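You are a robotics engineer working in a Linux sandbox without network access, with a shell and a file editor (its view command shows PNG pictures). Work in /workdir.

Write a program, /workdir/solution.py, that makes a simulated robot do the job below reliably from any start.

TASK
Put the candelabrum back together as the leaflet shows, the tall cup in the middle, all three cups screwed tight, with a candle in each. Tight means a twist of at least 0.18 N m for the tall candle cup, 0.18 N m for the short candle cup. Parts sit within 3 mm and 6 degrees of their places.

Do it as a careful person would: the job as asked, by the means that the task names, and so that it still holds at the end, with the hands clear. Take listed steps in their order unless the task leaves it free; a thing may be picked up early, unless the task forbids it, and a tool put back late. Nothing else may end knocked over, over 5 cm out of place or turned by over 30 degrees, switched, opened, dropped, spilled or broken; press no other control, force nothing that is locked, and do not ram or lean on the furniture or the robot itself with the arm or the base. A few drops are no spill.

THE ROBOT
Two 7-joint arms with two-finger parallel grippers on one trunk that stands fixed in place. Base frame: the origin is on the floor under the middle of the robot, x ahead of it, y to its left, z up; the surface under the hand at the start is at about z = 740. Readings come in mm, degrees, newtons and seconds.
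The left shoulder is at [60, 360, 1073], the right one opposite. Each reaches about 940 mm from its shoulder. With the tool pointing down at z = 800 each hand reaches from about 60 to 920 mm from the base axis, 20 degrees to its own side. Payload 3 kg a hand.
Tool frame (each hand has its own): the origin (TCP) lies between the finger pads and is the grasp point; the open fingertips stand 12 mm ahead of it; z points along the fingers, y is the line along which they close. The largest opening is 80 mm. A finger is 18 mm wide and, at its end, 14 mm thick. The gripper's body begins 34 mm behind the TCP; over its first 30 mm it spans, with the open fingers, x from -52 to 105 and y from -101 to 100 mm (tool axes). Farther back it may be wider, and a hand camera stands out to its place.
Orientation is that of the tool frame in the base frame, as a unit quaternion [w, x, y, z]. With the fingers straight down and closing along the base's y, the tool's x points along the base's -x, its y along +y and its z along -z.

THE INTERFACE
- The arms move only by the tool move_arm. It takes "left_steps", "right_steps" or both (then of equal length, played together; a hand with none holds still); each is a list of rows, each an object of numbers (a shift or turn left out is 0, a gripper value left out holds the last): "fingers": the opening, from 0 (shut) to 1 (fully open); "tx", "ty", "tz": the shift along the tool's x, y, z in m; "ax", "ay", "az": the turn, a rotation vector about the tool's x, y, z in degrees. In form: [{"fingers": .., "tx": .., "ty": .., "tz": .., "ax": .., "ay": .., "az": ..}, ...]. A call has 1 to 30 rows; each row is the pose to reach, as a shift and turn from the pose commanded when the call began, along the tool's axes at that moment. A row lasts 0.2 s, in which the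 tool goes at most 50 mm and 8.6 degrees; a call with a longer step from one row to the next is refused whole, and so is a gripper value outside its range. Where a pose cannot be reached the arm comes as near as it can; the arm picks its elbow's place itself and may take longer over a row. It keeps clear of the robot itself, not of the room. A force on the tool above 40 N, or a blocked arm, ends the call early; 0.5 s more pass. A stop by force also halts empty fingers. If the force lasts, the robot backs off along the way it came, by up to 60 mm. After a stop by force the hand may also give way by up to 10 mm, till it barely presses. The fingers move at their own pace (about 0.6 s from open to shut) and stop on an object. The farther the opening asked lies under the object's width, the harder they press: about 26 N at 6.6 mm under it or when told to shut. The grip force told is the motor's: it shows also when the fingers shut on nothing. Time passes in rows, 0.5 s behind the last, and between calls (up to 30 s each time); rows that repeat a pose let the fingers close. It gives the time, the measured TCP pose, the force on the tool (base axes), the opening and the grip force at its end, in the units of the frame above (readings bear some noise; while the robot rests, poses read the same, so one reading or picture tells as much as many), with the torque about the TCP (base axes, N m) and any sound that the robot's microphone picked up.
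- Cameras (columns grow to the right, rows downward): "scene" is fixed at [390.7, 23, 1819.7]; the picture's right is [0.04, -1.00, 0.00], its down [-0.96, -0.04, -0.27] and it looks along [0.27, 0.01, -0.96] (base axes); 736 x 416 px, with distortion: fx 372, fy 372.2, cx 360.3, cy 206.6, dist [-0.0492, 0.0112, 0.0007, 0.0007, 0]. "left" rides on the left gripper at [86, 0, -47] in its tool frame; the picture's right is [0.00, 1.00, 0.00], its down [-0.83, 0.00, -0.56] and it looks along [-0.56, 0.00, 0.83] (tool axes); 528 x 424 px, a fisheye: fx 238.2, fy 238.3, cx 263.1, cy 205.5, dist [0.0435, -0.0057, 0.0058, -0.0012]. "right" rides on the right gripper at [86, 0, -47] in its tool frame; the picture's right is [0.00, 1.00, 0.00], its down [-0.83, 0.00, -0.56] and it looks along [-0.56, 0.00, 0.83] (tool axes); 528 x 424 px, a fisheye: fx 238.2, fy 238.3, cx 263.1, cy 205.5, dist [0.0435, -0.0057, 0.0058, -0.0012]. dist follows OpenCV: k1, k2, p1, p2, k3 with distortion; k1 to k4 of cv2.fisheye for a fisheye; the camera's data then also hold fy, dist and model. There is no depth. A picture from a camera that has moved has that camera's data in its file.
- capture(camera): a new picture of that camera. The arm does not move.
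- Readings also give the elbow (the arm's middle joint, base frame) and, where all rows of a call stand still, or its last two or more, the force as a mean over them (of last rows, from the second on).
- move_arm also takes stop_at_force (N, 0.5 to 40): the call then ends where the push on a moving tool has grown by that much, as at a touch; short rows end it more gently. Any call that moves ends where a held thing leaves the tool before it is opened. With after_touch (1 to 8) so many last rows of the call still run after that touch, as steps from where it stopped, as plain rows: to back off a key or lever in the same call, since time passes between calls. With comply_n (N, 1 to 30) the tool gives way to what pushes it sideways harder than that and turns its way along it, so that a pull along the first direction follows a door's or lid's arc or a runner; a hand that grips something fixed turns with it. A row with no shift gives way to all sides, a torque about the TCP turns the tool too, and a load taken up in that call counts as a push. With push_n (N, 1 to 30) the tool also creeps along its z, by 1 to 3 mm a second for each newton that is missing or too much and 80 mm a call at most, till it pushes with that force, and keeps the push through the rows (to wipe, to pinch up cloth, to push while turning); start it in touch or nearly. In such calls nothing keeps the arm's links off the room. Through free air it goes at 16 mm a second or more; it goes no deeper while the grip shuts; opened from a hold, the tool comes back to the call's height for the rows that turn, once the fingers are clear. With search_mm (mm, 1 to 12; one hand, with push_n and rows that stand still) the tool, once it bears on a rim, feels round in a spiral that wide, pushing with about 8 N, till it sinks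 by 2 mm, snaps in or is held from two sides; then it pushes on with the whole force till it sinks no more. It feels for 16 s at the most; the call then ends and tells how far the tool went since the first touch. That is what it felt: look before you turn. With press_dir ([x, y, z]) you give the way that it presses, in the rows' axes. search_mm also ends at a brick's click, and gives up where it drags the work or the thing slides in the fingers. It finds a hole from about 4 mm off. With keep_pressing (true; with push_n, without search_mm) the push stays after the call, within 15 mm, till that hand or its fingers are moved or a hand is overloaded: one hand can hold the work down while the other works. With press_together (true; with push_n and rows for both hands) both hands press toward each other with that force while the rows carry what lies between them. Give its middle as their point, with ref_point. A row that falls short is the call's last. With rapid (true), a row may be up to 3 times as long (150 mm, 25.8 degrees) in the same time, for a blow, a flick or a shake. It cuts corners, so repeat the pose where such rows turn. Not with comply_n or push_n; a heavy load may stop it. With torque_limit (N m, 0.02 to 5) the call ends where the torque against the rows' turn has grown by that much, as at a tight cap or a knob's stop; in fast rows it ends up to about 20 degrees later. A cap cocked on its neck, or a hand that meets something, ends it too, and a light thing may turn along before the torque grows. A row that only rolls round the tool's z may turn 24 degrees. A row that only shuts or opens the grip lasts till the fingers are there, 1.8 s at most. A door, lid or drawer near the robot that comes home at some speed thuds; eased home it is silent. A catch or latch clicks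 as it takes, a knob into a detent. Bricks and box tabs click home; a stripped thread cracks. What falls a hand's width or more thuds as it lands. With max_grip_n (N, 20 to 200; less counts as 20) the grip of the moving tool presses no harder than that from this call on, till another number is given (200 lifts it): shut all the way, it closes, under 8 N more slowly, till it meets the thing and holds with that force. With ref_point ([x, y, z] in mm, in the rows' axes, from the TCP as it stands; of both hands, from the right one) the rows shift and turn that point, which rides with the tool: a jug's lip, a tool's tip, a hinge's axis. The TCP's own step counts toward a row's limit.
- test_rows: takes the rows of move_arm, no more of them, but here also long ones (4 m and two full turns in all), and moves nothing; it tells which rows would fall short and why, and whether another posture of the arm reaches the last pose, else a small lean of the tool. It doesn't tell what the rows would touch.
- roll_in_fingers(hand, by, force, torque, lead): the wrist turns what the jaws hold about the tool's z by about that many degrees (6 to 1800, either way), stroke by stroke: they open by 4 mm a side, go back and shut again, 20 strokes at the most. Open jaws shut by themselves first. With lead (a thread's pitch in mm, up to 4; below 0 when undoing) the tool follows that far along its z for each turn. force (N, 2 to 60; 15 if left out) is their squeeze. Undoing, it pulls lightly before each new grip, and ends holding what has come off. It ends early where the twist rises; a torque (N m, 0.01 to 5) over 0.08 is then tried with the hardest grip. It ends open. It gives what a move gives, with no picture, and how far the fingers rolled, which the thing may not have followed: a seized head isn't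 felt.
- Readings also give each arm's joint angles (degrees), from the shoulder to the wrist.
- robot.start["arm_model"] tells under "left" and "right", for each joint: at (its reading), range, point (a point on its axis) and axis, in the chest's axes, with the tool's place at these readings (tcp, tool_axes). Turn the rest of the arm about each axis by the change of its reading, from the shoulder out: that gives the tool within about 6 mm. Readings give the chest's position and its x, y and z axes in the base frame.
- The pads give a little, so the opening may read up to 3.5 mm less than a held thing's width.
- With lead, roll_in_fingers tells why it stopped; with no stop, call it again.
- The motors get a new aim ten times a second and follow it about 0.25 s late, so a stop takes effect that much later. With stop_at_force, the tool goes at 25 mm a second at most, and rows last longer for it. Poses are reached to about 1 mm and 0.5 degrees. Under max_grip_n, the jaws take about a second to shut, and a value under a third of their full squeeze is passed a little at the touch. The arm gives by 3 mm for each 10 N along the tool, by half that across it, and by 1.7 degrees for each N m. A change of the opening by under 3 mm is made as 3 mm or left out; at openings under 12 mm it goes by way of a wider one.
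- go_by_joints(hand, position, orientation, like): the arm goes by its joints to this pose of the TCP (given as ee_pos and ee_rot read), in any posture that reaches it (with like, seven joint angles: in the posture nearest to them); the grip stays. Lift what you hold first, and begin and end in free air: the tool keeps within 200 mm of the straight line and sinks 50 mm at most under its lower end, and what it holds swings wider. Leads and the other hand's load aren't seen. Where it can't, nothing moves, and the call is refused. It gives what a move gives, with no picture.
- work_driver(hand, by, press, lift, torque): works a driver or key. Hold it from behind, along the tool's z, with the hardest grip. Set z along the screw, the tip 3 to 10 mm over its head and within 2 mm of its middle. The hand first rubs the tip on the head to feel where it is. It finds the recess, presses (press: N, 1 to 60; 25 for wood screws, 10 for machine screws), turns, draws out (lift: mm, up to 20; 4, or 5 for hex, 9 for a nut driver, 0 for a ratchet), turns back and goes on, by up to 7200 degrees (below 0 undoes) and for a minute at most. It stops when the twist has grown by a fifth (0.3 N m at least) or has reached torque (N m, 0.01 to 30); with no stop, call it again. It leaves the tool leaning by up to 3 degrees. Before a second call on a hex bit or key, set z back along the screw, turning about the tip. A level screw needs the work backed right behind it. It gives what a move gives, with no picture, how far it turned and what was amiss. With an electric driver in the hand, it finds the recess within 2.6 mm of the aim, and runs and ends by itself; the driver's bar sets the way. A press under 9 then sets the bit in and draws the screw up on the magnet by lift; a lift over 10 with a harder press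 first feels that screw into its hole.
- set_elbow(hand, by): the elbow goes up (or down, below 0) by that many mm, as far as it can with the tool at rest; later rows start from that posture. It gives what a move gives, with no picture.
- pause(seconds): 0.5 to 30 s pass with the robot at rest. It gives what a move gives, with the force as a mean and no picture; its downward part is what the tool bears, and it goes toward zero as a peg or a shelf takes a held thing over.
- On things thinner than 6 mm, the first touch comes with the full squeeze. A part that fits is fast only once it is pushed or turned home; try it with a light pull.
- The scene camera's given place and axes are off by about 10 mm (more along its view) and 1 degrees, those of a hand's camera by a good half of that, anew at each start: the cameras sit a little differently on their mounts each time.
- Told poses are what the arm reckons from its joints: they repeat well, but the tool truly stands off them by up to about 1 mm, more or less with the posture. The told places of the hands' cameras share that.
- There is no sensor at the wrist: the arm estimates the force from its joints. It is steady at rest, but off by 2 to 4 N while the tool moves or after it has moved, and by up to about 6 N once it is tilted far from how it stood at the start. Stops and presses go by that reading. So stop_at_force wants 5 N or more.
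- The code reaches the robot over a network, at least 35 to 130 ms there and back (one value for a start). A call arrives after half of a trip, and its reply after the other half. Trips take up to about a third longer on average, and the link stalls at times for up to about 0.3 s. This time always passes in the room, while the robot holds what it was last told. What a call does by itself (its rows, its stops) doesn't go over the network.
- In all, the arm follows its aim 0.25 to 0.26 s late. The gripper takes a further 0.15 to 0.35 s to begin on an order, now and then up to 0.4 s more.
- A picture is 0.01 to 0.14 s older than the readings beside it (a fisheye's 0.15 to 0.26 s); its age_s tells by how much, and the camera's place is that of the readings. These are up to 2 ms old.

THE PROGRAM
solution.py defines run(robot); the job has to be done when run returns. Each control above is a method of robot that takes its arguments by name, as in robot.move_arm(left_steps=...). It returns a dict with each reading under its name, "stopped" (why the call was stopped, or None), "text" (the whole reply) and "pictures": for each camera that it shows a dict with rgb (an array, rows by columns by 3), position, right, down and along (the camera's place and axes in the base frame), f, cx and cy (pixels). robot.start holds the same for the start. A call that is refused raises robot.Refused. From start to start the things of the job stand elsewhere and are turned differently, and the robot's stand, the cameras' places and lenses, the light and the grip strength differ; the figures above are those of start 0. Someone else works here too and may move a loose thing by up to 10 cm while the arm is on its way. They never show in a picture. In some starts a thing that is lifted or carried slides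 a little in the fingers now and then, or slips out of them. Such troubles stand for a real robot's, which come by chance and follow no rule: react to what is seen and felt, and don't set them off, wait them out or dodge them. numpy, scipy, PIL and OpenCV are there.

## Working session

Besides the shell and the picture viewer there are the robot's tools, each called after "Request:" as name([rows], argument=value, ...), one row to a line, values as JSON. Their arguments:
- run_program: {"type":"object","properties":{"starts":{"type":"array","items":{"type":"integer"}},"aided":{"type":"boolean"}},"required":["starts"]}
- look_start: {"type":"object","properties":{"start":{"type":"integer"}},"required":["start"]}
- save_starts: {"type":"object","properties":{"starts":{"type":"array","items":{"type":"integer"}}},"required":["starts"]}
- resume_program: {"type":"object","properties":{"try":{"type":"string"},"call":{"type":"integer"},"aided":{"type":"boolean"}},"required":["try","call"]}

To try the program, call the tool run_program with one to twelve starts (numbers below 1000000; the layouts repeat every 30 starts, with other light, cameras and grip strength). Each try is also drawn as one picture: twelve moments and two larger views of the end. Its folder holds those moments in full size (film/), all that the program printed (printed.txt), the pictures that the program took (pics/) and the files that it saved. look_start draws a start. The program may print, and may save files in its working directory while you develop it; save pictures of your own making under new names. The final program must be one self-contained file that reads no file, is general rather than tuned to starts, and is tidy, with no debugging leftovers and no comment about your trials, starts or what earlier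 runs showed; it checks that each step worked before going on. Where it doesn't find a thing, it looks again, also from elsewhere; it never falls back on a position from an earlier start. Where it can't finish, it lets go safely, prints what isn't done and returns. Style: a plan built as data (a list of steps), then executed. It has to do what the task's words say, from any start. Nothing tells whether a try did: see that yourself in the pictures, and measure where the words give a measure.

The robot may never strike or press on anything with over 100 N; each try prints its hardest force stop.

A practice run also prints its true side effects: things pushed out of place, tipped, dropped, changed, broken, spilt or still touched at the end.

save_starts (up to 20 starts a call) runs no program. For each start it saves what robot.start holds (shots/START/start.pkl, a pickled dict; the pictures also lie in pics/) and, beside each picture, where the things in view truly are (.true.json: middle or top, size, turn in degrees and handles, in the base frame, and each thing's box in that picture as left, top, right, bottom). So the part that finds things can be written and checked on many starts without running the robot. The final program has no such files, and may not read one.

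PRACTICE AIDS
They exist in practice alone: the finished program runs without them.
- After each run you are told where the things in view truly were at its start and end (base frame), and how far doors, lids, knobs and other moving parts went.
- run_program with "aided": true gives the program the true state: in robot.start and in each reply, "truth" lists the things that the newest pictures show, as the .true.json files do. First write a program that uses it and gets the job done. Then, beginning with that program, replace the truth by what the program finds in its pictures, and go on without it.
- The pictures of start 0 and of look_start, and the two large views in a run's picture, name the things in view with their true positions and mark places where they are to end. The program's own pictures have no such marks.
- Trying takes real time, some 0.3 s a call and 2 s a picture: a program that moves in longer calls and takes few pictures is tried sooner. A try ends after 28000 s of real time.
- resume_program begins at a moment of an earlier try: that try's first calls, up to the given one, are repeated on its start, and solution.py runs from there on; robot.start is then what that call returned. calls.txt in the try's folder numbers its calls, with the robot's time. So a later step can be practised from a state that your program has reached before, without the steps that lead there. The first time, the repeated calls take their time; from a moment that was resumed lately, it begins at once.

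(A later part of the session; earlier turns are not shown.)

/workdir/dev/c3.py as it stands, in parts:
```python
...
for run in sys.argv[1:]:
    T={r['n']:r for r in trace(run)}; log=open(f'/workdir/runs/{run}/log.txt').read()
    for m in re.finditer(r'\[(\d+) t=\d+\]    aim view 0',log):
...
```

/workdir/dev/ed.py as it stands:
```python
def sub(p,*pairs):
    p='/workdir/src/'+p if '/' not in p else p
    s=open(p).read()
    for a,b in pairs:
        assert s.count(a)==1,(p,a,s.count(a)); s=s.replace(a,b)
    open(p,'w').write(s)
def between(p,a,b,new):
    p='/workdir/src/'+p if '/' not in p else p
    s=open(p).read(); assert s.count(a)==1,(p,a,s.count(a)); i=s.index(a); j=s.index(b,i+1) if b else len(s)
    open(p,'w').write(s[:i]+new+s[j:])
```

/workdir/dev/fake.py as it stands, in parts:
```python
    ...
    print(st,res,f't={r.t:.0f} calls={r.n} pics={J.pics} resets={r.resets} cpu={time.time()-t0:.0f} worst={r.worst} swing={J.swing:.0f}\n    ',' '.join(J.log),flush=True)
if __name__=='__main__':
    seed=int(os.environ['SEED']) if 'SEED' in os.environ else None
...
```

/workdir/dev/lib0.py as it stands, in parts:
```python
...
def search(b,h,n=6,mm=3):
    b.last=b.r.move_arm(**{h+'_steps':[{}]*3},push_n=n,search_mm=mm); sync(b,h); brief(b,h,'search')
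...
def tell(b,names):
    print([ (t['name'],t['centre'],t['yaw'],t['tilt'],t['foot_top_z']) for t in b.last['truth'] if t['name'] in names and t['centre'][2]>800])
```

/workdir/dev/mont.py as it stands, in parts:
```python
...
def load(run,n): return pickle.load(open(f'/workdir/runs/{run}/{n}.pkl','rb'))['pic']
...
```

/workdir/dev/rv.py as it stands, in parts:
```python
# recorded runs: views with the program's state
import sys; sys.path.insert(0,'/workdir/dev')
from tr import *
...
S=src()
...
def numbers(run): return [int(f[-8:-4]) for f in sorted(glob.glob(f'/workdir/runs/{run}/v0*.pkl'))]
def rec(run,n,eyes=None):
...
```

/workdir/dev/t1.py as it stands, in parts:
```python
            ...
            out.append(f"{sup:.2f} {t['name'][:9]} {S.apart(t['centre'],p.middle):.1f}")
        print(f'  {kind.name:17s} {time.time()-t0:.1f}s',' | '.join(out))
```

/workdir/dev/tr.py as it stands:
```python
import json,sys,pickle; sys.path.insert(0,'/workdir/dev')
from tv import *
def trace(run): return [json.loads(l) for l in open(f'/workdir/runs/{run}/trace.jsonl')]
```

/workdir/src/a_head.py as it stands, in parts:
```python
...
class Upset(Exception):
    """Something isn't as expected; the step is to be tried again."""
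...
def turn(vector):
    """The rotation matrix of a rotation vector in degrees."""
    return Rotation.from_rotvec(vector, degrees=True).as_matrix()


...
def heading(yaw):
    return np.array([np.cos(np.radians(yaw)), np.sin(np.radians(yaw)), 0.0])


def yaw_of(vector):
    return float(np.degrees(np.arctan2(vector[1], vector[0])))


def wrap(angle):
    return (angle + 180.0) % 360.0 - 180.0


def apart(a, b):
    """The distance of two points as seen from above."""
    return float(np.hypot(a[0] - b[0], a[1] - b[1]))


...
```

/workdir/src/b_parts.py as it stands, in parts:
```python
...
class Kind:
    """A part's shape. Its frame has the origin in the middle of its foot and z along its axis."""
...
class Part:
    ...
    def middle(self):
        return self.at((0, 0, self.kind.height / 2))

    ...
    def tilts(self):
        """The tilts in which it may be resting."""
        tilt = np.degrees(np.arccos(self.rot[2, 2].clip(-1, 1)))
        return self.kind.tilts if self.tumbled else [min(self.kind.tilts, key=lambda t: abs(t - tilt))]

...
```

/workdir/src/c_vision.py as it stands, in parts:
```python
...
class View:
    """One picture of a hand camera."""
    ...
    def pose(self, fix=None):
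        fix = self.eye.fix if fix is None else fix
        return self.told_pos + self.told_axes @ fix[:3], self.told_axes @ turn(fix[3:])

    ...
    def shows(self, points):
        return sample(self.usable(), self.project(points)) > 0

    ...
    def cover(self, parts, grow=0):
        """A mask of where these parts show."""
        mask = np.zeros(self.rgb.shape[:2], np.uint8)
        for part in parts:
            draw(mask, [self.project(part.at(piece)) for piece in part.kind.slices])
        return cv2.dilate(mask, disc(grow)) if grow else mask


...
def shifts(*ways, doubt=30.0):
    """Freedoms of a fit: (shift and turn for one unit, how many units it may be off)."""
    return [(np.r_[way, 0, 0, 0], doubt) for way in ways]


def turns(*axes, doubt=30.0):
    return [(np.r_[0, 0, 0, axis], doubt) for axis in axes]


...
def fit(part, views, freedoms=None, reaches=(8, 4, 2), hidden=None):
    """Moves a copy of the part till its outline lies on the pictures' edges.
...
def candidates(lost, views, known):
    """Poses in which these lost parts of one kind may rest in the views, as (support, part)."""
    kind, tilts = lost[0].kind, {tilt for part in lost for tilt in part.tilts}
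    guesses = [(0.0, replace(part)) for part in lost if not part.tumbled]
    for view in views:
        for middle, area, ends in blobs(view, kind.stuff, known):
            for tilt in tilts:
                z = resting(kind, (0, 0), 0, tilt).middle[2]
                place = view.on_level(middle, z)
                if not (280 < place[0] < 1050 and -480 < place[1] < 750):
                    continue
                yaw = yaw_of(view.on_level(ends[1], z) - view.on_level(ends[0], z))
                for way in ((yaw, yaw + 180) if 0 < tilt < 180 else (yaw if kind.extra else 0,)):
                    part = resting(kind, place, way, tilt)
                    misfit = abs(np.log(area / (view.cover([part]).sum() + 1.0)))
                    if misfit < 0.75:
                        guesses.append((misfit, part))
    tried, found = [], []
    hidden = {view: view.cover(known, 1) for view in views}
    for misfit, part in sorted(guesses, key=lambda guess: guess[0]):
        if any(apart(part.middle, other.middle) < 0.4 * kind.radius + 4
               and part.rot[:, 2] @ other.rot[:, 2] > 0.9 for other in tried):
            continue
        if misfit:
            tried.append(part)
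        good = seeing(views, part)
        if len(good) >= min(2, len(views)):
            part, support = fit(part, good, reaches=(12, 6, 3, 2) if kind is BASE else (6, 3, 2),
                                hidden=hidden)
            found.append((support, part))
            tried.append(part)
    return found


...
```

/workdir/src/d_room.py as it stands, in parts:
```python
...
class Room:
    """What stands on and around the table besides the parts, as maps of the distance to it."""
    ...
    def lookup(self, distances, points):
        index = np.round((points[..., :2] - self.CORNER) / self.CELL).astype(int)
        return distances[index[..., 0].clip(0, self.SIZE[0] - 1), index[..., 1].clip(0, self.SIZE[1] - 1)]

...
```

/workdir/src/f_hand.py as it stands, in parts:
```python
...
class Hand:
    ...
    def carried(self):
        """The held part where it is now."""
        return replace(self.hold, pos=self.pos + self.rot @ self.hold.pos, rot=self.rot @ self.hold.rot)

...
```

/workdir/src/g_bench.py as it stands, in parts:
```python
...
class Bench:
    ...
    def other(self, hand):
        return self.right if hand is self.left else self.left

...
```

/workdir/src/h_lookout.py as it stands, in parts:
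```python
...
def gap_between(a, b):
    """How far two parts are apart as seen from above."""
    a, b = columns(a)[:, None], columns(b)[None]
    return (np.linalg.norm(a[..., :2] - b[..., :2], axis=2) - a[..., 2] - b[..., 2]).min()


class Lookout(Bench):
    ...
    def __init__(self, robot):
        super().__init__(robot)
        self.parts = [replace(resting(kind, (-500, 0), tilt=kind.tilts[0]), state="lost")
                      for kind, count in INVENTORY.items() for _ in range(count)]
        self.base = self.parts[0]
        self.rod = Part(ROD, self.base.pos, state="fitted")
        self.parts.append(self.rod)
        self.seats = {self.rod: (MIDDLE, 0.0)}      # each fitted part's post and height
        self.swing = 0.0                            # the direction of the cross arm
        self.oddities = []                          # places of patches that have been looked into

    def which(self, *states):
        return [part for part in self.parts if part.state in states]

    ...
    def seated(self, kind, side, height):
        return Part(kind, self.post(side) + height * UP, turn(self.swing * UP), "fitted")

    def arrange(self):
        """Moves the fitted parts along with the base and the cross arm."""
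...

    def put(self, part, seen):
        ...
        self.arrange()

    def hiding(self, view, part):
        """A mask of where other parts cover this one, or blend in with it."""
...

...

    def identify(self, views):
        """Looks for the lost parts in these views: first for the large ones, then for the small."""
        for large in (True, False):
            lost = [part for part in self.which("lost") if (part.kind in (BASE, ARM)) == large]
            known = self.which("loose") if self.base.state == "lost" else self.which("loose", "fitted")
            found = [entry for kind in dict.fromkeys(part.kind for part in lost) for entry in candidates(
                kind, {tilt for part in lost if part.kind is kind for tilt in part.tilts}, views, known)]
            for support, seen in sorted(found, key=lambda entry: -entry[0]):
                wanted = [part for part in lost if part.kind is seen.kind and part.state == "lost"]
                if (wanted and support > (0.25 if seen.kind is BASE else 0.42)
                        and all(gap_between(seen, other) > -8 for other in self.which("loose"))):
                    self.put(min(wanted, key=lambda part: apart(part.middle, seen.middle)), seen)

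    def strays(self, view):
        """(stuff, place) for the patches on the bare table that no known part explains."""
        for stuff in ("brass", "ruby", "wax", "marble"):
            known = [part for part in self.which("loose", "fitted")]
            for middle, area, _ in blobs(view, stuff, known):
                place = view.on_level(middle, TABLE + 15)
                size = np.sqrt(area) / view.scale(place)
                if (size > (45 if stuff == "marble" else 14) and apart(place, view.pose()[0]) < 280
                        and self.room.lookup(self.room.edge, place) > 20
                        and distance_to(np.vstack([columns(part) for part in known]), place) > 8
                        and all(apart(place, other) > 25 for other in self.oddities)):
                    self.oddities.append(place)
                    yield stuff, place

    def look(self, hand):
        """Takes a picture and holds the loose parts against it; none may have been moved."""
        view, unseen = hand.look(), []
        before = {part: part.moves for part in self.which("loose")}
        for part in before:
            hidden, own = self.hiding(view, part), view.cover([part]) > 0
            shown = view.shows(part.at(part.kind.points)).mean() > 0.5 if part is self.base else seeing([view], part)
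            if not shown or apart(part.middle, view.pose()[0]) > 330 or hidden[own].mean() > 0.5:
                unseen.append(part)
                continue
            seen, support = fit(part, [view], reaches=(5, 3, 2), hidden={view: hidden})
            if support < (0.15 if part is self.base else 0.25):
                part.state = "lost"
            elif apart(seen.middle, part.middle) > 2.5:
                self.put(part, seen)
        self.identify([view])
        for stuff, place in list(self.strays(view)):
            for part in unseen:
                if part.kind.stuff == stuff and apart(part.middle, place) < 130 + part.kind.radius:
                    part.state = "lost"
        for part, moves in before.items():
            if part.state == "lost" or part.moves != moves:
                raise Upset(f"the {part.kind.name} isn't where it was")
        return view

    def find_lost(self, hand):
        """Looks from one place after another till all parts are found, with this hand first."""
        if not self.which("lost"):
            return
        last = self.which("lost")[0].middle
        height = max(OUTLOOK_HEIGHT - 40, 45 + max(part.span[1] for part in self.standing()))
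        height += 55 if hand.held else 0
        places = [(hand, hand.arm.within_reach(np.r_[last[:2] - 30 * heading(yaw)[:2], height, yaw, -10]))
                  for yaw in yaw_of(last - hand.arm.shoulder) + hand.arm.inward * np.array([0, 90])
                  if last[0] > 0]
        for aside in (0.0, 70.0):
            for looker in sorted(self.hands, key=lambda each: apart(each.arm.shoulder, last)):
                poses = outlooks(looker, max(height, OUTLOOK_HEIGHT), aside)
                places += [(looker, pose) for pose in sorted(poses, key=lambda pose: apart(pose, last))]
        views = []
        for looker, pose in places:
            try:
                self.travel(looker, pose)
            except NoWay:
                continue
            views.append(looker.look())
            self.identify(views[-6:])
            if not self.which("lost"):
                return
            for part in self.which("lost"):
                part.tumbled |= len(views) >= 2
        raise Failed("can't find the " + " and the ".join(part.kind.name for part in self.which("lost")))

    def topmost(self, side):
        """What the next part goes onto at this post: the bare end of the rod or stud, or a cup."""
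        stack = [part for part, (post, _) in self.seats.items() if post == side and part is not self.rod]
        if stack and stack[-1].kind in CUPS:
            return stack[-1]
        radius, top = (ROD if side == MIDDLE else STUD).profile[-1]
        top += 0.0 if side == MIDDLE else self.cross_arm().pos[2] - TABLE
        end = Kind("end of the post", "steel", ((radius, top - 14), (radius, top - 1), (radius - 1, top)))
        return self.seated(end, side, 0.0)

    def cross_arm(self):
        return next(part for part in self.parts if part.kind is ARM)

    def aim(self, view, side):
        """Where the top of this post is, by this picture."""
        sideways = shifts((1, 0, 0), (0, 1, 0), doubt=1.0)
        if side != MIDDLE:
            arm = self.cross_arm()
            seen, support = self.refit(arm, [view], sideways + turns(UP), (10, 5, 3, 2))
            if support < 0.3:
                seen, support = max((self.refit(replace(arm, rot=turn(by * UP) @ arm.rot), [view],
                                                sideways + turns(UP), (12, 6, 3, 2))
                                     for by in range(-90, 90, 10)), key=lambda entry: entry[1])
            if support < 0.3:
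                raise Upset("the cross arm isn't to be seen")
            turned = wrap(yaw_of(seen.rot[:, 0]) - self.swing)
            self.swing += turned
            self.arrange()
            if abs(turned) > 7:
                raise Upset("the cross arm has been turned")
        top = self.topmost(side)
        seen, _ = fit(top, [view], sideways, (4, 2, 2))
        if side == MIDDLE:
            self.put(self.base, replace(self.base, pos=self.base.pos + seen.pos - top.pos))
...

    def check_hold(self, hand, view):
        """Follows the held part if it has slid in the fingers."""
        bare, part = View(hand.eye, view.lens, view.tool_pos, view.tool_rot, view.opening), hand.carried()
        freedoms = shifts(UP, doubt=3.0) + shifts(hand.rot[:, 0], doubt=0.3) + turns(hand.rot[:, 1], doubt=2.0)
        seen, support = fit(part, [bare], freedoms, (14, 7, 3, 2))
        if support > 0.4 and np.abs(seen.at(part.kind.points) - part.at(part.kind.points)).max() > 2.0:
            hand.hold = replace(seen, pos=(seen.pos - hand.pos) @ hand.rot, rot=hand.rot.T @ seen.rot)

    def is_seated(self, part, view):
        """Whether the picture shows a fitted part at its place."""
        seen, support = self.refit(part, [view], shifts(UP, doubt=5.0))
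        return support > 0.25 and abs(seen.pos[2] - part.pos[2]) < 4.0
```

```bash
cd /workdir && python - <<'EOF'
import sys; sys.path.insert(0,'/workdir/dev')
from ed import *
sub('c_vision.py',
('guesses = [(0.0, replace(part)) for part in lost if not part.tumbled]','guesses = [(1.0, replace(part)) for part in lost if not part.tumbled]'),
('''        if misfit:
            tried.append(part)
''','''        tried.append(part)
'''),
('for misfit, part in sorted(guesses','for _, part in sorted(guesses'),
)
between('h_lookout.py','    def identify(self, views):','    def strays(','''    def identify(self, views):
        """Looks for the lost parts in these views: first for the large ones, then for the small."""
        for large in (True, False):
            lost = [part for part in self.which("lost") if (part.kind in (BASE, ARM)) == large]
            known = self.which("loose") if self.base.state == "lost" else self.which("loose", "fitted")
            found = [entry for kind in dict.fromkeys(part.kind for part in lost)
                     for entry in candidates([part for part in lost if part.kind is kind], views, known)]
            for support, seen in sorted(found, key=lambda entry: -entry[0]):
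                wanted = [part for part in lost if part.kind is seen.kind and part.state == "lost"]
                if (wanted and support > self.proof_needed(seen)
                        and all(gap_between(seen, other) > -8 for other in self.which("loose"))):
                    self.put(min(wanted, key=lambda part: apart(part.middle, seen.middle)), seen)

    def proof_needed(self, seen):
        """The support that a find needs: more if it's off the bare table, or has fallen over."""
        if self.room and self.room.lookup(self.room.leaning, seen.middle) == 0:
            return 1.0
        if self.room and self.room.lookup(self.room.low, seen.middle) == 0:
            return 0.68
        return 0.25 if seen.kind is BASE else 0.42 if seen.tilts[0] == seen.kind.tilts[0] else 0.55

''')
between('h_lookout.py','    def look(self, hand):','    def find_lost(','''    def is_there(self, part, view):
        """Whether the picture shows the part where it should be; None if it can't tell."""
        hidden, own = self.hiding(view, part), view.cover([part]) > 0
        votes, camera = view.votes(part.kind.stuff, hidden)[own], view.pose()[0]
        if (apart(part.middle, camera) > min(330, 1.7 * (camera[2] - part.middle[2]))
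                or view.shows(part.at(part.kind.points)).mean() < 0.6
                or np.abs(votes).sum() <= 0.5 * own.sum()):
            return None
        if votes.sum() > 0.3 * np.abs(votes).sum():
            return True
        seen, support = fit(part, [view], reaches=(5, 3, 2), hidden={view: hidden})
        return support > 0.3 and apart(seen.middle, part.middle) < 8

    def follow_swing(self, view):
        """Turns the model of the fitted cross arm to where the picture shows it; tells by how much."""
        riders = [part for part, (post, _) in self.seats.items()
                  if part.kind is ARM or (post != MIDDLE and part.kind.stuff == "brass")]
        others = [part for part in self.which("loose", "fitted") if part not in (self.base, *riders)]
        votes = view.votes("brass", view.cover(others, 1))

        def count(by):
            spin, foot = turn(by * UP), self.base.pos
            shown = votes[view.cover([replace(part, pos=foot + spin @ (part.pos - foot), rot=spin @ part.rot)
                                      for part in riders]) > 0]
            return shown.sum(), np.abs(shown).sum()

        if count(0)[1] < 500:
            return 0.0
        for turnings in (range(-6, 7, 3), sorted(range(-180, 180, 3), key=abs)):
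            rough = max(turnings, key=lambda by: count(by)[0] - abs(by))
            by = max(rough + np.arange(-2, 2.1, 0.5), key=lambda by: count(by)[0])
            agreed, shown = count(by)
            if agreed > 0.5 * shown:
                self.swing += by * (abs(by) > 2)
                self.arrange()
                return by
        return 0.0

    def look(self, hand):
        """Takes a picture and holds the parts against it; none may have been moved."""
        view, turned = hand.look(), 0.0
        if (self.cross_arm().state == "fitted" and apart(self.base.pos, view.pose()[0]) < 260
                and self.is_there(self.base, view) is not False):
            turned = self.follow_swing(view)
        there = {part: self.is_there(part, view) for part in self.which("loose")}
        before = {part: part.middle for part in there}
        for part in there:
            if there[part] is False:
                part.state = "lost"
        self.identify([view])
        for stuff, place in list(self.strays(view)):
            for part in there:
                if (there[part] is None and part.kind.stuff == stuff
                        and apart(part.middle, place) < 115 + part.kind.radius):
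                    part.state = "lost"
        for part, place in before.items():
            if part.state == "lost" or apart(part.middle, place) > 6:
                raise Upset(f"the {part.kind.name} isn't where it was")
        if abs(turned) > 7:
            raise Upset("the cross arm has turned")
        return view

''')
between('h_lookout.py','    def topmost(self, side):','    def check_hold(','''    def topmost(self, side):
        """What the next part goes onto at this post: the bright threaded end of the rod or stud, or a cup."""
        stack = [part for part, (post, _) in self.seats.items() if post == side and part.kind.hole]
        if stack and stack[-1].kind in CUPS:
            return stack[-1]
        radius, top = (ROD if side == MIDDLE else STUD).profile[-1]
        top += 0.0 if side == MIDDLE else self.cross_arm().pos[2] - TABLE
        foot = max([top - 15.2] + [part.pos[2] + part.kind.hole[1] - TABLE for part in stack])
        end = Kind("end of the post", "steel", ((radius, foot), (radius, top - 0.5), (radius - 0.5, top)))
        return self.seated(end, side, 0.0)

    def cross_arm(self):
        return next(part for part in self.parts if part.kind is ARM)

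    def aim(self, view, side):
        """Where the top of this post is, by this picture."""
        top = self.topmost(side)
        hidden = {view: self.hiding(view, top)} if top.kind in CUPS else None
        seen, support = max((fit(replace(top, pos=top.pos + (x, y, 0)), [view],
                                 shifts((1, 0, 0), (0, 1, 0), doubt=2.0), (5, 3, 2, 2), hidden)
                             for x in (0, -3, 3) for y in (0, -3, 3)),
                            key=lambda entry: entry[1] - 0.02 * apart(entry[0].pos, top.pos))
        if support < 0.45:
            self.base.state = "lost"
            raise Upset(f"the {top.kind.name} isn't to be seen")
        if side == MIDDLE:
            self.put(self.base, replace(self.base, pos=self.base.pos + seen.pos - top.pos))
        else:
            self.swing += wrap(yaw_of(side * (seen.pos - self.base.pos)) - self.swing)
            self.arrange()
        return seen.at((0, 0, seen.kind.height))

''')
between('h_lookout.py','    def check_hold(',None,'''    def check_hold(self, hand, view):
        """Takes the held part's place between the fingers from the picture, and follows it if it has slid."""
        bare, part = View(hand.eye, view.lens, view.tool_pos, view.tool_rot, view.opening), hand.carried()
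        across = shifts(hand.rot[:, 1], doubt=0.5)
        sliding = shifts(UP, doubt=3.0) + shifts(hand.rot[:, 0], doubt=0.3) + turns(hand.rot[:, 1], doubt=2.0)
        seen, support = fit(part, [bare], across + sliding, (14, 7, 3, 2))
        if support < 0.4 or np.abs(seen.at(part.kind.points) - part.at(part.kind.points)).max() < 2.5:
            seen, support = fit(part, [bare], across, (3, 2))
        if support >= 0.4:
            hand.hold = replace(seen, pos=(seen.pos - hand.pos) @ hand.rot, rot=hand.rot.T @ seen.rot)

    def is_seated(self, part, view):
        """Whether the picture shows a fitted part at its place, rather than higher up or not at all."""
        alike = [other for other in self.which("loose", "fitted")
                 if other is not part and other.kind.stuff in (part.kind.stuff, "steel")]
        votes = view.votes(part.kind.stuff, view.cover(alike, 1))
        agreed, rise = max((votes[view.cover([replace(part, pos=part.pos + rise * UP)]) > 0].sum(), rise)
                           for rise in range(-4, 40, 2))
        return agreed > 0 and rise <= 4


''')
EOF
cat > dev/c5.py <<'EOF'
# replays look/aim/is_seated on recorded views, with the true swing disturbed
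import sys; sys.path.insert(0,'/workdir/dev')
from rv import *
import re
class R: pass
def job_at(run,V):
    r=R(); r.start=pickle.load(open(f'/workdir/runs/{run}/start.pkl','rb')); J=S.Job(r)
    J.room=S.Room.__new__(S.Room); J.room.__dict__.update(pickle.load(open(f'/workdir/runs/{run}/room.pkl','rb')))
    J.swing=V.state['swing']
    for p,q in zip(J.parts,V.parts): p.pos,p.rot,p.state,p.moves=q.pos,q.rot,q.state,1
    for p in sorted(J.parts[:-1],key=lambda p:p.pos[2]):
        if p.state=='fitted': J.seats[p]=(int(round((p.pos-J.base.pos)@S.heading(J.swing)/85)),p.pos[2]-740)
    h=getattr(J,V.hand); h.eye=V.eye; h.look=lambda:V
    return J,h
if __name__=='__main__':
  for run in sys.argv[1:]:
    log=open(f'/workdir/runs/{run}/log.txt').read()
    for n in numbers(run)[12:]:
        V=rec(run,n); J,h=job_at(run,V); t={t['name']:t for t in V.truth}; out=''
        if J.which('lost'): continue
        if J.cross_arm().state=='fitted' and 'cross arm' in t:
            J.swing+=S.wrap(2*(t['cross arm']['yaw']-J.swing))/2; J.swing+=[0,4,-5,12,-25][n%5]; J.arrange()
            e0=S.wrap(2*(t['cross arm']['yaw']-J.swing))/2
        t0=time.time()
        try: J.look(h)
        except S.Upset as e: out+=f' [{e}]'
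        if J.cross_arm().state=='fitted' and 'cross arm' in t: out+=f" swing err {e0:.0f}->{S.wrap(2*(t['cross arm']['yaw']-J.swing))/2:.1f} d={S.apart(J.base.pos,V.pose()[0]):.0f}"
        m=re.search(rf'\[{n} t=\d+\]    aim view (-?\d)',log)
        if m:
            try: a=J.aim(V,int(m[1])); out+=f' aim{m[1]} {a}'
            except S.Upset as e: out+=f' AIM {e}'
        m=re.search(rf'\[{n} t=\d+\]    is_seated ([a-z ]+)@(\[.*\])',log)
        if m:
            p=min((p for p in J.which('fitted') if p.kind.name==m[1]),key=lambda p:np.linalg.norm(p.pos-eval(m[2])))
            lo=S.replace(p); res=[J.is_seated(p,V)]; p.pos=p.pos-9*S.UP; res.append(J.is_seated(p,V)); out+=f' seated {m[1]} {[bool(x) for x in res]}'
        if out: print(run[-2:],n,f'{time.time()-t0:.1f}s',out,flush=True)
EOF
export OMP_NUM_THREADS=1; (python dev/c5.py 013_start0 013_start9 > out/o1.txt 2>&1 & python dev/c5.py 013_start2 013_start5 > out/o2.txt 2>&1; wait); cat out/o1.txt out/o2.txt
```

```text
t0 37 0.3s  aim0 [527.01 153.82 919.  ]
t0 43 0.3s  seated bell foot [True, False]
t0 54 0.2s  aim0 [526.78 154.36 919.  ]
t0 60 0.2s  seated fluted stem [True, False]
t0 69 0.3s  aim0 [527.13 153.98 919.  ]
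t0 75 0.2s  seated ruby glass ball [True, False]
t0 84 0.2s  aim0 [527.15 154.36 919.  ]
t0 90 0.2s  seated beaded collar [True, False]
t0 99 0.2s  aim0 [527.11 153.63 919.  ]
t0 105 0.3s  swing err 0->0.0 d=86 seated cross arm [True, False]
t0 108 0.4s  swing err -12->-12.0 d=221
t0 110 3.2s  swing err 0->0.0 d=221
t0 115 0.3s  swing err 0->0.0 d=96
t0 118 0.4s  [the cross arm has turned] swing err -12->1.5 d=95 aim0 [529.12 154.71 919.  ]
t0 123 0.4s  [the cross arm has turned] swing err -12->1.0 d=94 seated spool neck [True, False]
t0 126 0.4s  swing err -4->-4.0 d=214
t0 129 0.4s  swing err 25->25.0 d=215
t0 131 1.8s  swing err -4->-4.0 d=214
t0 136 0.3s  swing err -4->-0.5 d=86 aim0 [526.8  153.34 919.  ]
t0 142 0.3s  swing err 5->0.0 d=86 seated drip pan [True, False]
t0 145 0.2s  swing err 0->0.0 d=299
t0 147 7.1s  [the drip pan isn't where it was] swing err 5->5.0 d=299
t0 154 0.3s  [the cross arm has turned] swing err 25->-0.5 d=188
t0 160 0.3s  swing err 0->0.0 d=101
t0 162 0.6s  swing err 5->5.0 d=101
t0 167 0.2s  swing err 5->1.5 d=88 aim0 [528.79 154.88 919.  ]
t0 172 0.2s  swing err 5->1.0 d=87 seated tall candle cup [True, False]
t0 174 0.3s  [the cross arm has turned] swing err 25->0.5 d=87 aim0 [528.61 154.76 956.  ]
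t0 180 0.3s  swing err 0->0.0 d=87 seated tall candle cup [True, False]
t0 182 0.2s  swing err 5->-0.5 d=148
t0 184 1.4s  swing err 25->25.0 d=149
t0 189 0.3s  [the cross arm has turned] swing err 25->0.5 d=165 aim1 [491.06  77.12 900.  ]
t0 194 0.3s  [the cross arm has turned] swing err 25->1.5 d=167 seated drip pan [True, False]
t0 196 0.2s  swing err -4->-4.0 d=226
t0 198 2.9s  swing err -12->-12.0 d=226
t0 203 0.3s  swing err -12->-12.0 d=179 aim-1 [551.71 236.88 900.  ]
t0 209 0.3s  [the cross arm has turned] swing err 25->-0.5 d=179 seated drip pan [True, False]
t0 211 0.2s  swing err -4->-4.0 d=206
t0 213 0.7s  swing err -12->-12.0 d=204
t0 218 0.2s  [the cross arm has turned] swing err -12->-4.0 d=167
t0 221 0.2s  swing err -4->-1.5 d=165
t0 224 0.3s  [the cross arm has turned] swing err 25->-1.0 d=159 aim-1 [563.45 233.06 900.  ]
t0 229 0.3s  [the cross arm has turned] swing err 25->0.5 d=158 seated short candle cup [True, False]
t9 39 0.2s  [the drip pan isn't where it was]
t9 42 0.3s  aim0 [453.15 275.03 919.  ]
t9 47 0.2s  seated bell foot [True, False]
t2 37 0.3s  aim0 [658.86 214.67 919.  ]
t2 43 0.3s  seated bell foot [True, False]
t2 52 0.2s  aim0 [658.96 215.03 919.  ]
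t2 57 0.2s  seated fluted stem [True, True]
t2 66 0.3s  aim0 [659.14 214.43 919.  ]
t2 71 0.3s  seated ruby glass ball [True, False]
t2 81 0.2s  aim0 [661.6  215.51 919.  ]
t2 87 0.2s  seated beaded collar [True, False]
t2 96 0.3s  aim0 [659.1  216.01 919.  ]
t2 102 0.3s  swing err 5->0.0 d=87 seated cross arm [True, False]
t2 104 0.2s  swing err 25->25.0 d=273
t2 106 1.6s  swing err -4->-4.0 d=273
t2 111 0.3s  swing err -4->-0.5 d=88 aim0 [659.12 215.48 919.  ]
t2 117 0.3s  swing err 5->0.0 d=88 seated spool neck [True, False]
t2 119 0.4s  swing err 25->25.0 d=182
t2 121 1.9s  swing err -4->-4.0 d=182
t2 126 0.3s  swing err -4->-0.5 d=88 aim0 [659.45 216.14 919.  ]
t2 131 0.3s  swing err -4->0.0 d=88 seated drip pan [True, False]
t2 133 0.4s  swing err -12->-12.0 d=232
t2 135 8.8s  swing err 0->0.0 d=233
t2 141 0.2s  swing err -4->-4.0 d=185
t2 147 0.2s  swing err 5->5.0 d=266
t2 149 0.7s  swing err 25->25.0 d=267
t2 154 0.3s  [the cross arm has turned] swing err 25->-1.0 d=87 aim0 [659.38 215.37 919.  ]
t2 159 0.3s  [the cross arm has turned] swing err 25->0.0 d=87 seated tall candle cup [True, False]
t2 161 0.2s  swing err -4->0.5 d=87
t2 164 0.3s  [the cross arm has turned] swing err 25->0.0 d=88 aim0 [659.15 216.31 956.  ]
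t2 170 0.2s  [the candle isn't where it was] swing err 0->0.0 d=87
t2 173 0.4s  [the candle isn't where it was] swing err -12->-12.0 d=88 aim0 [659.92 215.92 951.5 ]
t2 179 0.3s  swing err 25->25.0 d=87 seated tall candle cup [True, False]
t2 181 0.2s  swing err -4->-4.0 d=290
t2 183 1.5s  swing err -12->-12.0 d=296
t2 188 0.3s  [the cross arm has turned] swing err -12->-1.0 d=66
t2 197 0.2s  swing err 5->0.5 d=66
t2 200 0.2s  swing err 0->0.0 d=66 aim1 [723.83 159.51 900.  ]
t2 205 0.2s  swing err 0->0.0 d=67 seated drip pan [True, False]
t5 32 1.8s  [the bell foot isn't where it was]
t5 42 0.2s  aim0 [582.64 273.24 919.  ]
t5 48 0.2s  seated bell foot [True, False]
t5 57 0.2s  aim0 [582.65 272.28 919.  ]
t5 62 0.2s  seated fluted stem [True, False]
t5 71 0.3s  aim0 [582.49 272.57 919.  ]
t5 76 0.2s  seated ruby glass ball [True, False]
t5 87 0.2s  aim0 [582.26 272.83 919.  ]
t5 95 0.2s  seated beaded collar [True, False]
t5 104 0.2s  aim0 [582.65 272.98 919.  ]
t5 112 0.3s  swing err 5->0.5 d=85 seated cross arm [True, False]
t5 114 0.2s  swing err 25->25.0 d=280
t5 116 1.7s  swing err -4->-4.0 d=283
t5 121 0.4s  swing err -4->-4.0 d=85 aim0 [582.61 272.38 919.  ]
t5 127 0.3s  swing err 5->0.5 d=85 seated spool neck [True, False]
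t5 129 0.4s  [the cross arm has turned] swing err 25->0.0 d=130
t5 131 2.0s  swing err -4->-4.0 d=132
t5 136 0.3s  swing err -4->0.5 d=85 aim0 [582.36 272.62 919.  ]
t5 141 0.2s  swing err -4->0.0 d=86 seated drip pan [True, False]
t5 143 0.3s  swing err -12->-12.0 d=230
t5 145 0.9s  swing err 0->0.0 d=233
t5 150 1.2s  swing err 0->0.0 d=251
t5 158 0.2s  swing err -12->-12.0 d=269
t5 160 0.5s  swing err 0->0.0 d=270
t5 167 44.8s  swing err 5->5.0 d=246
t5 176 0.3s  swing err -4->-4.0 d=289
t5 178 1.1s  swing err -12->-12.0 d=288
t5 183 0.5s  swing err -12->-12.0 d=86 aim0 [582.25 273.03 919.  ]
t5 189 0.4s  swing err 25->25.0 d=86 seated tall candle cup [True, False]
t5 191 0.5s  swing err -4->-4.0 d=85 aim0 [581.68 273.52 956.  ]
t5 197 0.3s  swing err 5->-0.5 d=86 seated tall candle cup [True, False]
t5 199 0.3s  swing err 25->25.0 d=264
t5 201 2.6s  swing err -4->-4.0 d=263
t5 207 0.5s  swing err 5->5.0 d=165 aim1 [541.82 196.74 900.  ]
t5 213 0.4s  [the cross arm has turned] swing err -12->1.5 d=166 seated drip pan [True, False]
```

```bash
cd /workdir && ls -la . src dev && wc -l src/*.py && cat dev/build.py
```

```text
.:
total 44
drwxr-xr-x  9 agent agent 4096 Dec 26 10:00 .
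drwxr-xr-x 22 root  root  4096 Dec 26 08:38 ..
drwxr-xr-x  2 agent agent 4096 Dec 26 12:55 dev
drwxr-xr-x  2 agent agent 4096 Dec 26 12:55 out
drwxr-xr-x  2 agent agent 4096 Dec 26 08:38 pics
drwxr-xr-x 33 agent agent 4096 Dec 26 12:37 runs
drwxr-xr-x 32 agent agent 4096 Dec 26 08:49 shots
-rw-r--r--  1 agent agent 5265 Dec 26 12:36 solution.py
drwxr-xr-x  2 agent agent 4096 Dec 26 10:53 src
drwxr-xr-x  3 agent agent 4096 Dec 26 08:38 start0

dev:
total 144
drwxr-xr-x 2 agent agent 4096 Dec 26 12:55 .
drwxr-xr-x 9 agent agent 4096 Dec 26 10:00 ..
-rw-r--r-- 1 agent agent  171 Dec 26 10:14 build.py
-rw-r--r-- 1 agent agent 1101 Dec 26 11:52 c1.py
-rw-r--r-- 1 agent agent 1731 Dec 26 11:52 c2.py
-rw-r--r-- 1 agent agent 1844 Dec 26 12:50 c3.py
-rw-r--r-- 1 agent agent 1508 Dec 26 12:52 c4.py
-rw-r--r-- 1 agent agent 2115 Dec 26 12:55 c5.py
-rw-r--r-- 1 agent agent  866 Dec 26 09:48 cam0.py
-rw-r--r-- 1 agent agent  417 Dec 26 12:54 ed.py
-rw-r--r-- 1 agent agent 4974 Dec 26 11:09 fake.py
-rw-r--r-- 1 agent agent 4558 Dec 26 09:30 lib0.py
-rw-r--r-- 1 agent agent  719 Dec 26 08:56 mont.py
-rw-r--r-- 1 agent agent 3244 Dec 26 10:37 prof.py
-rw-r--r-- 1 agent agent 3855 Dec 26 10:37 prof2.py
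-rw-r--r-- 1 agent agent 1792 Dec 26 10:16 run_close.py
-rw-r--r-- 1 agent agent 1797 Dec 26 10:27 run_close2.py
-rw-r--r-- 1 agent agent  841 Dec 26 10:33 run_elbow.py
-rw-r--r-- 1 agent agent 2265 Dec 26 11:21 run_spy.py
-rw-r--r-- 1 agent agent 1337 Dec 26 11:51 rv.py
-rw-r--r-- 1 agent agent 1334 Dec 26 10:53 spy.py
-rw-r--r-- 1 agent agent  756 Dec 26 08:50 summ.py
-rw-r--r-- 1 agent agent  776 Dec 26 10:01 t1.py
-rw-r--r-- 1 agent agent 1072 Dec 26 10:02 t2.py
-rw-r--r-- 1 agent agent  767 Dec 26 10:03 t3.py
-rw-r--r-- 1 agent agent  717 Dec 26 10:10 t4.py
-rw-r--r-- 1 agent agent  946 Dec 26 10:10 t5.py
-rw-r--r-- 1 agent agent 1409 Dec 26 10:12 t6.py
-rw-r--r-- 1 agent agent  393 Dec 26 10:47 t7.py
-rw-r--r-- 1 agent agent 1152 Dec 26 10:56 t8.py
-rw-r--r-- 1 agent agent  567 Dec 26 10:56 t9.py
-rw-r--r-- 1 agent agent  164 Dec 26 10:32 tr.py
-rw-r--r-- 1 agent agent 2249 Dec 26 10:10 tv.py
-rw-r--r-- 1 agent agent 1811 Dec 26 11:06 why.py

src:
total 108
drwxr-xr-x 2 agent agent  4096 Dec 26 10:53 .
drwxr-xr-x 9 agent agent  4096 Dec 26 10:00 ..
-rw-r--r-- 1 agent agent  2257 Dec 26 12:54 a_head.py
-rw-r--r-- 1 agent agent  5833 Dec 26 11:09 b_parts.py
-rw-r--r-- 1 agent agent 20222 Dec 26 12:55 c_vision.py
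-rw-r--r-- 1 agent agent  3475 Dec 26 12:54 d_room.py
-rw-r--r-- 1 agent agent  7085 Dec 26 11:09 e_arm.py
-rw-r--r-- 1 agent agent  4846 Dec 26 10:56 f_hand.py
-rw-r--r-- 1 agent agent  7859 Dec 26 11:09 g_bench.py
-rw-r--r-- 1 agent agent 14242 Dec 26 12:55 h_lookout.py
-rw-r--r-- 1 agent agent 10826 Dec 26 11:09 i_worker.py
-rw-r--r-- 1 agent agent  9831 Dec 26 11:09 j_plan.py
   86 src/a_head.py
  123 src/b_parts.py
  421 src/c_vision.py
   62 src/d_room.py
  136 src/e_arm.py
  115 src/f_hand.py
  163 src/g_bench.py
  269 src/h_lookout.py
  206 src/i_worker.py
  219 src/j_plan.py
 1800 total
import glob,sys
files=sorted(glob.glob('/workdir/src/*.py'))+sys.argv[1:]
open('/workdir/solution.py','w').write(''.join(open(f).read() for f in files).rstrip('\n')+'\n')
```

```bash
cd /workdir && cat src/a_head.py src/b_*.py
```

```text
"""Puts the candelabrum together as its leaflet shows.

The hand cameras survey the table, calibrate themselves on what they see and find each part by
fitting its outline. A list of steps is then worked off; every grasp and path is tested against
a model of the arm and the room, and every step is checked by sight or touch.
Lengths are in mm, angles in degrees, forces in N.
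"""
from contextlib import suppress
from dataclasses import dataclass, field, replace

import cv2
import numpy as np
from scipy import ndimage
from scipy.optimize import least_squares
from scipy.spatial import cKDTree
from scipy.spatial.transform import Rotation

TABLE = 740.0
UP = np.array([0.0, 0.0, 1.0])
HANDS = ("left", "right")


class Upset(Exception):
    """Something isn't as expected; the step is to be tried again."""


class NoWay(Upset):
    """The hand has no free way to where it should go."""


class Dropped(Upset):
    """A part has slipped out of the fingers."""

    def __init__(self, part):
        super().__init__(f"the {part.kind.name} slipped out of the fingers")
        self.part = part


class Failed(Exception):
    """A step that can't be finished."""


# ---------------------------------------------------------------- geometry

def turn(vector):
    """The rotation matrix of a rotation vector in degrees."""
    return Rotation.from_rotvec(vector, degrees=True).as_matrix()


def turn_of(matrix):
    return Rotation.from_matrix(matrix).as_rotvec(degrees=True)


def matrix_of(quaternion):
    return Rotation.from_quat(np.roll(quaternion, -1)).as_matrix()


def heading(yaw):
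    return np.array([np.cos(np.radians(yaw)), np.sin(np.radians(yaw)), 0.0])


def yaw_of(vector):
    return float(np.degrees(np.arctan2(vector[1], vector[0])))


def wrap(angle):
    return (angle + 180.0) % 360.0 - 180.0


def apart(a, b):
    """The distance of two points as seen from above."""
    return float(np.hypot(a[0] - b[0], a[1] - b[1]))


def ramp(value, low, high):
    return np.clip((value - low) / (high - low), 0.0, 1.0)


def disc(radius):
    return cv2.getStructuringElement(cv2.MORPH_ELLIPSE, (2 * radius + 1, 2 * radius + 1))


def opened(mask, radius):
    return cv2.morphologyEx(mask.astype(np.uint8), cv2.MORPH_OPEN, disc(radius)) > 0


# ---------------------------------------------------------------- the parts

def ring(radius, centre, axis=UP, count=40):
    across = np.cross(axis, [0.0, 1.0, 0.0])
    across /= np.linalg.norm(across)
    angles = np.linspace(0, 2 * np.pi, count, endpoint=False)[:, None]
    return np.asarray(centre) + radius * (np.cos(angles) * across
                                          + np.sin(angles) * np.cross(axis, across))


def lathe(profile, x=0.0):
    """Convex slices of a turned shape with this (radius, height) profile."""
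    rings = [ring(r, (x, 0.0, z)) for r, z in profile]
    return [np.vstack(pair) for pair in zip(rings, rings[1:])]


def tube(radius, path):
    """Convex slices of a bent tube along these (x, z) points."""
    points = np.array([(x, 0.0, z) for x, z in path])
    ways = np.gradient(points, axis=0)
    rings = [ring(radius, p, w / np.linalg.norm(w), 12) for p, w in zip(points, ways)]
    return [np.vstack(pair) for pair in zip(rings, rings[1:])]


@dataclass(eq=False)
class Kind:
    """A part's shape. Its frame has the origin in the middle of its foot and z along its axis."""
    name: str
    stuff: str                  # what it looks like: brass, ruby, wax, marble or steel
    profile: tuple              # (radius, height) from the foot up
    hole: tuple = None          # (radius, height) of the opening that shows from above
    grip: float = 0.0           # how far over its foot the pads take it
    width: float = 0.0          # what the fingers then close on
    tilts: tuple = (0,)         # of its axis in the poses in which it can rest, the likeliest first
    extra: list = field(default_factory=list)

    def __post_init__(self):
        self.slices = lathe(self.profile) + self.extra
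        self.points = np.vstack(self.slices)
        self.radius = max(r for r, _ in self.profile)
        self.height = self.profile[-1][1]


MIDDLE, ONE_SIDE, OTHER_SIDE = 0, 1, -1     # the posts: the rod and the cross arm's two studs
STUD_OUT = 85.0
BRANCH = ((14, 6.3), (22, 6.3), (28, 9.1), (35, 18), (42, 21), (49, 20.1), (56, 13.1), (62, 6.3),
          (67, 5.4), (74, 5.4))

BASE = Kind("marble base", "marble", ((70, 0), (70, 35)), grip=160.0, width=8.0)
ROD = Kind("rod", "steel", ((3.9, 35), (3.9, 107), (3.9, 179)))
STUD = Kind("stud", "steel", ((3.6, 12), (3.6, 27)))
BELL = Kind("bell foot", "brass",
            ((27.7, 0), (27.7, 7.2), (20.7, 11.2), (10.9, 15.8), (11.5, 17.3), (11.5, 20)),
            hole=(4.1, 20), grip=8.5, width=54.6)
STEM = Kind("fluted stem", "brass",
            ((13.7, 0), (13.7, 3.9), (12.2, 6.5), (12.2, 33.5), (13.7, 36.1), (13.7, 40)),
            hole=(4.1, 40), grip=31.0, width=26.2, tilts=(0, 90))
BALL = Kind("ruby glass ball", "ruby", ((10.7, 0), (17.4, 9.3), (17.4, 18.7), (10.7, 28)),
            hole=(4.1, 28), grip=12.0, width=34.9, tilts=(0, 36, 90))
COLLAR = Kind("beaded collar", "brass", ((17.2, 0), (17.6, 8.1), (13.4, 10)),
              hole=(4.1, 9.2), grip=8.5, width=34.7)
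ARM = Kind("cross arm", "brass", ((15, 0), (15, 12)), hole=(4.2, 12), grip=8.5, width=29.8,
           extra=[piece for side in (1, -1) for piece in
                  lathe(((13.1, 0), (13.1, 12)), side * STUD_OUT) + lathe(STUD.profile, side * STUD_OUT)
                  + tube(4.0, [(side * x, z) for x, z in BRANCH])])
SPOOL = Kind("spool neck", "brass",
             ((10.7, 0), (10.7, 2.6), (8.6, 5.5), (8.6, 12.5), (10.7, 15.4), (10.7, 18)),
             hole=(4.0, 18), grip=11.0, width=19.7, tilts=(0, 90))
PAN = Kind("drip pan", "brass", ((23, 0), (24.3, 8.8)), hole=(4.2, 2.9), grip=8.5, width=47.2)
TALL_CUP = Kind("tall candle cup", "brass",
                ((12, 0), (12, 2.9), (8.8, 5.6), (8.8, 20.3), (13.9, 26.4), (13.9, 43.7), (15.5, 44),
                 (15.5, 45)), hole=(11.5, 45), grip=37.0, width=29.7, tilts=(84.5, 0))
SHORT_CUP = Kind("short candle cup", "brass",
                 ((11.8, 0), (11.8, 3.1), (8.6, 5.7), (8.6, 11.3), (13.7, 16.8), (13.7, 34.6),
                  (15.7, 34.9), (15.7, 36)), hole=(11.6, 36), grip=32.0, width=29.1, tilts=(0, 83))
CANDLE = Kind("candle", "wax", ((8.1, 0), (9.8, 3.7), (9.8, 58), (3.8, 66)),
              grip=49.0, width=19.4, tilts=(0, 90))

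FINISHED = Kind("room for the finished candelabrum", "brass", ((110, 0), (110, 235)))

CUPS = (TALL_CUP, SHORT_CUP)
INVENTORY = {BASE: 1, BELL: 1, STEM: 1, BALL: 1, COLLAR: 1, ARM: 1, SPOOL: 1,
             PAN: 3, TALL_CUP: 1, SHORT_CUP: 2, CANDLE: 3}


@dataclass(eq=False)
class Part:
    kind: Kind
    pos: np.ndarray
    rot: np.ndarray = field(default_factory=lambda: np.eye(3))
    state: str = "loose"        # loose, lost, held or fitted
    moves: int = 0              # how often it has come to rest anew
    tumbled: bool = False       # whether it may lie otherwise than it did

    def at(self, points):
        """Points of the part's own frame in the base frame."""
        return self.pos + np.asarray(points, float) @ self.rot.T

    @property
    def middle(self):
        return self.at((0, 0, self.kind.height / 2))

    @property
    def tilts(self):
        """The tilts in which it may be resting."""
        tilt = np.degrees(np.arccos(self.rot[2, 2].clip(-1, 1)))
        return self.kind.tilts if self.tumbled else [min(self.kind.tilts, key=lambda t: abs(t - tilt))]

    @property
    def span(self):
        """The heights of its lowest and highest points."""
        heights = self.at(self.kind.points)[:, 2]
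        return heights.min(), heights.max()


def resting(kind, middle, yaw=0.0, tilt=0.0, floor=TABLE):
    """A part that rests on a level floor, its top tilted toward yaw."""
    rot = turn(yaw * UP) @ turn((0, tilt, 0))
    pos = np.array([middle[0], middle[1], 0.0]) - rot[:, 2] * kind.height / 2
    pos[2] = floor - (kind.points @ rot[2]).min()
    return Part(kind, pos, rot)
```

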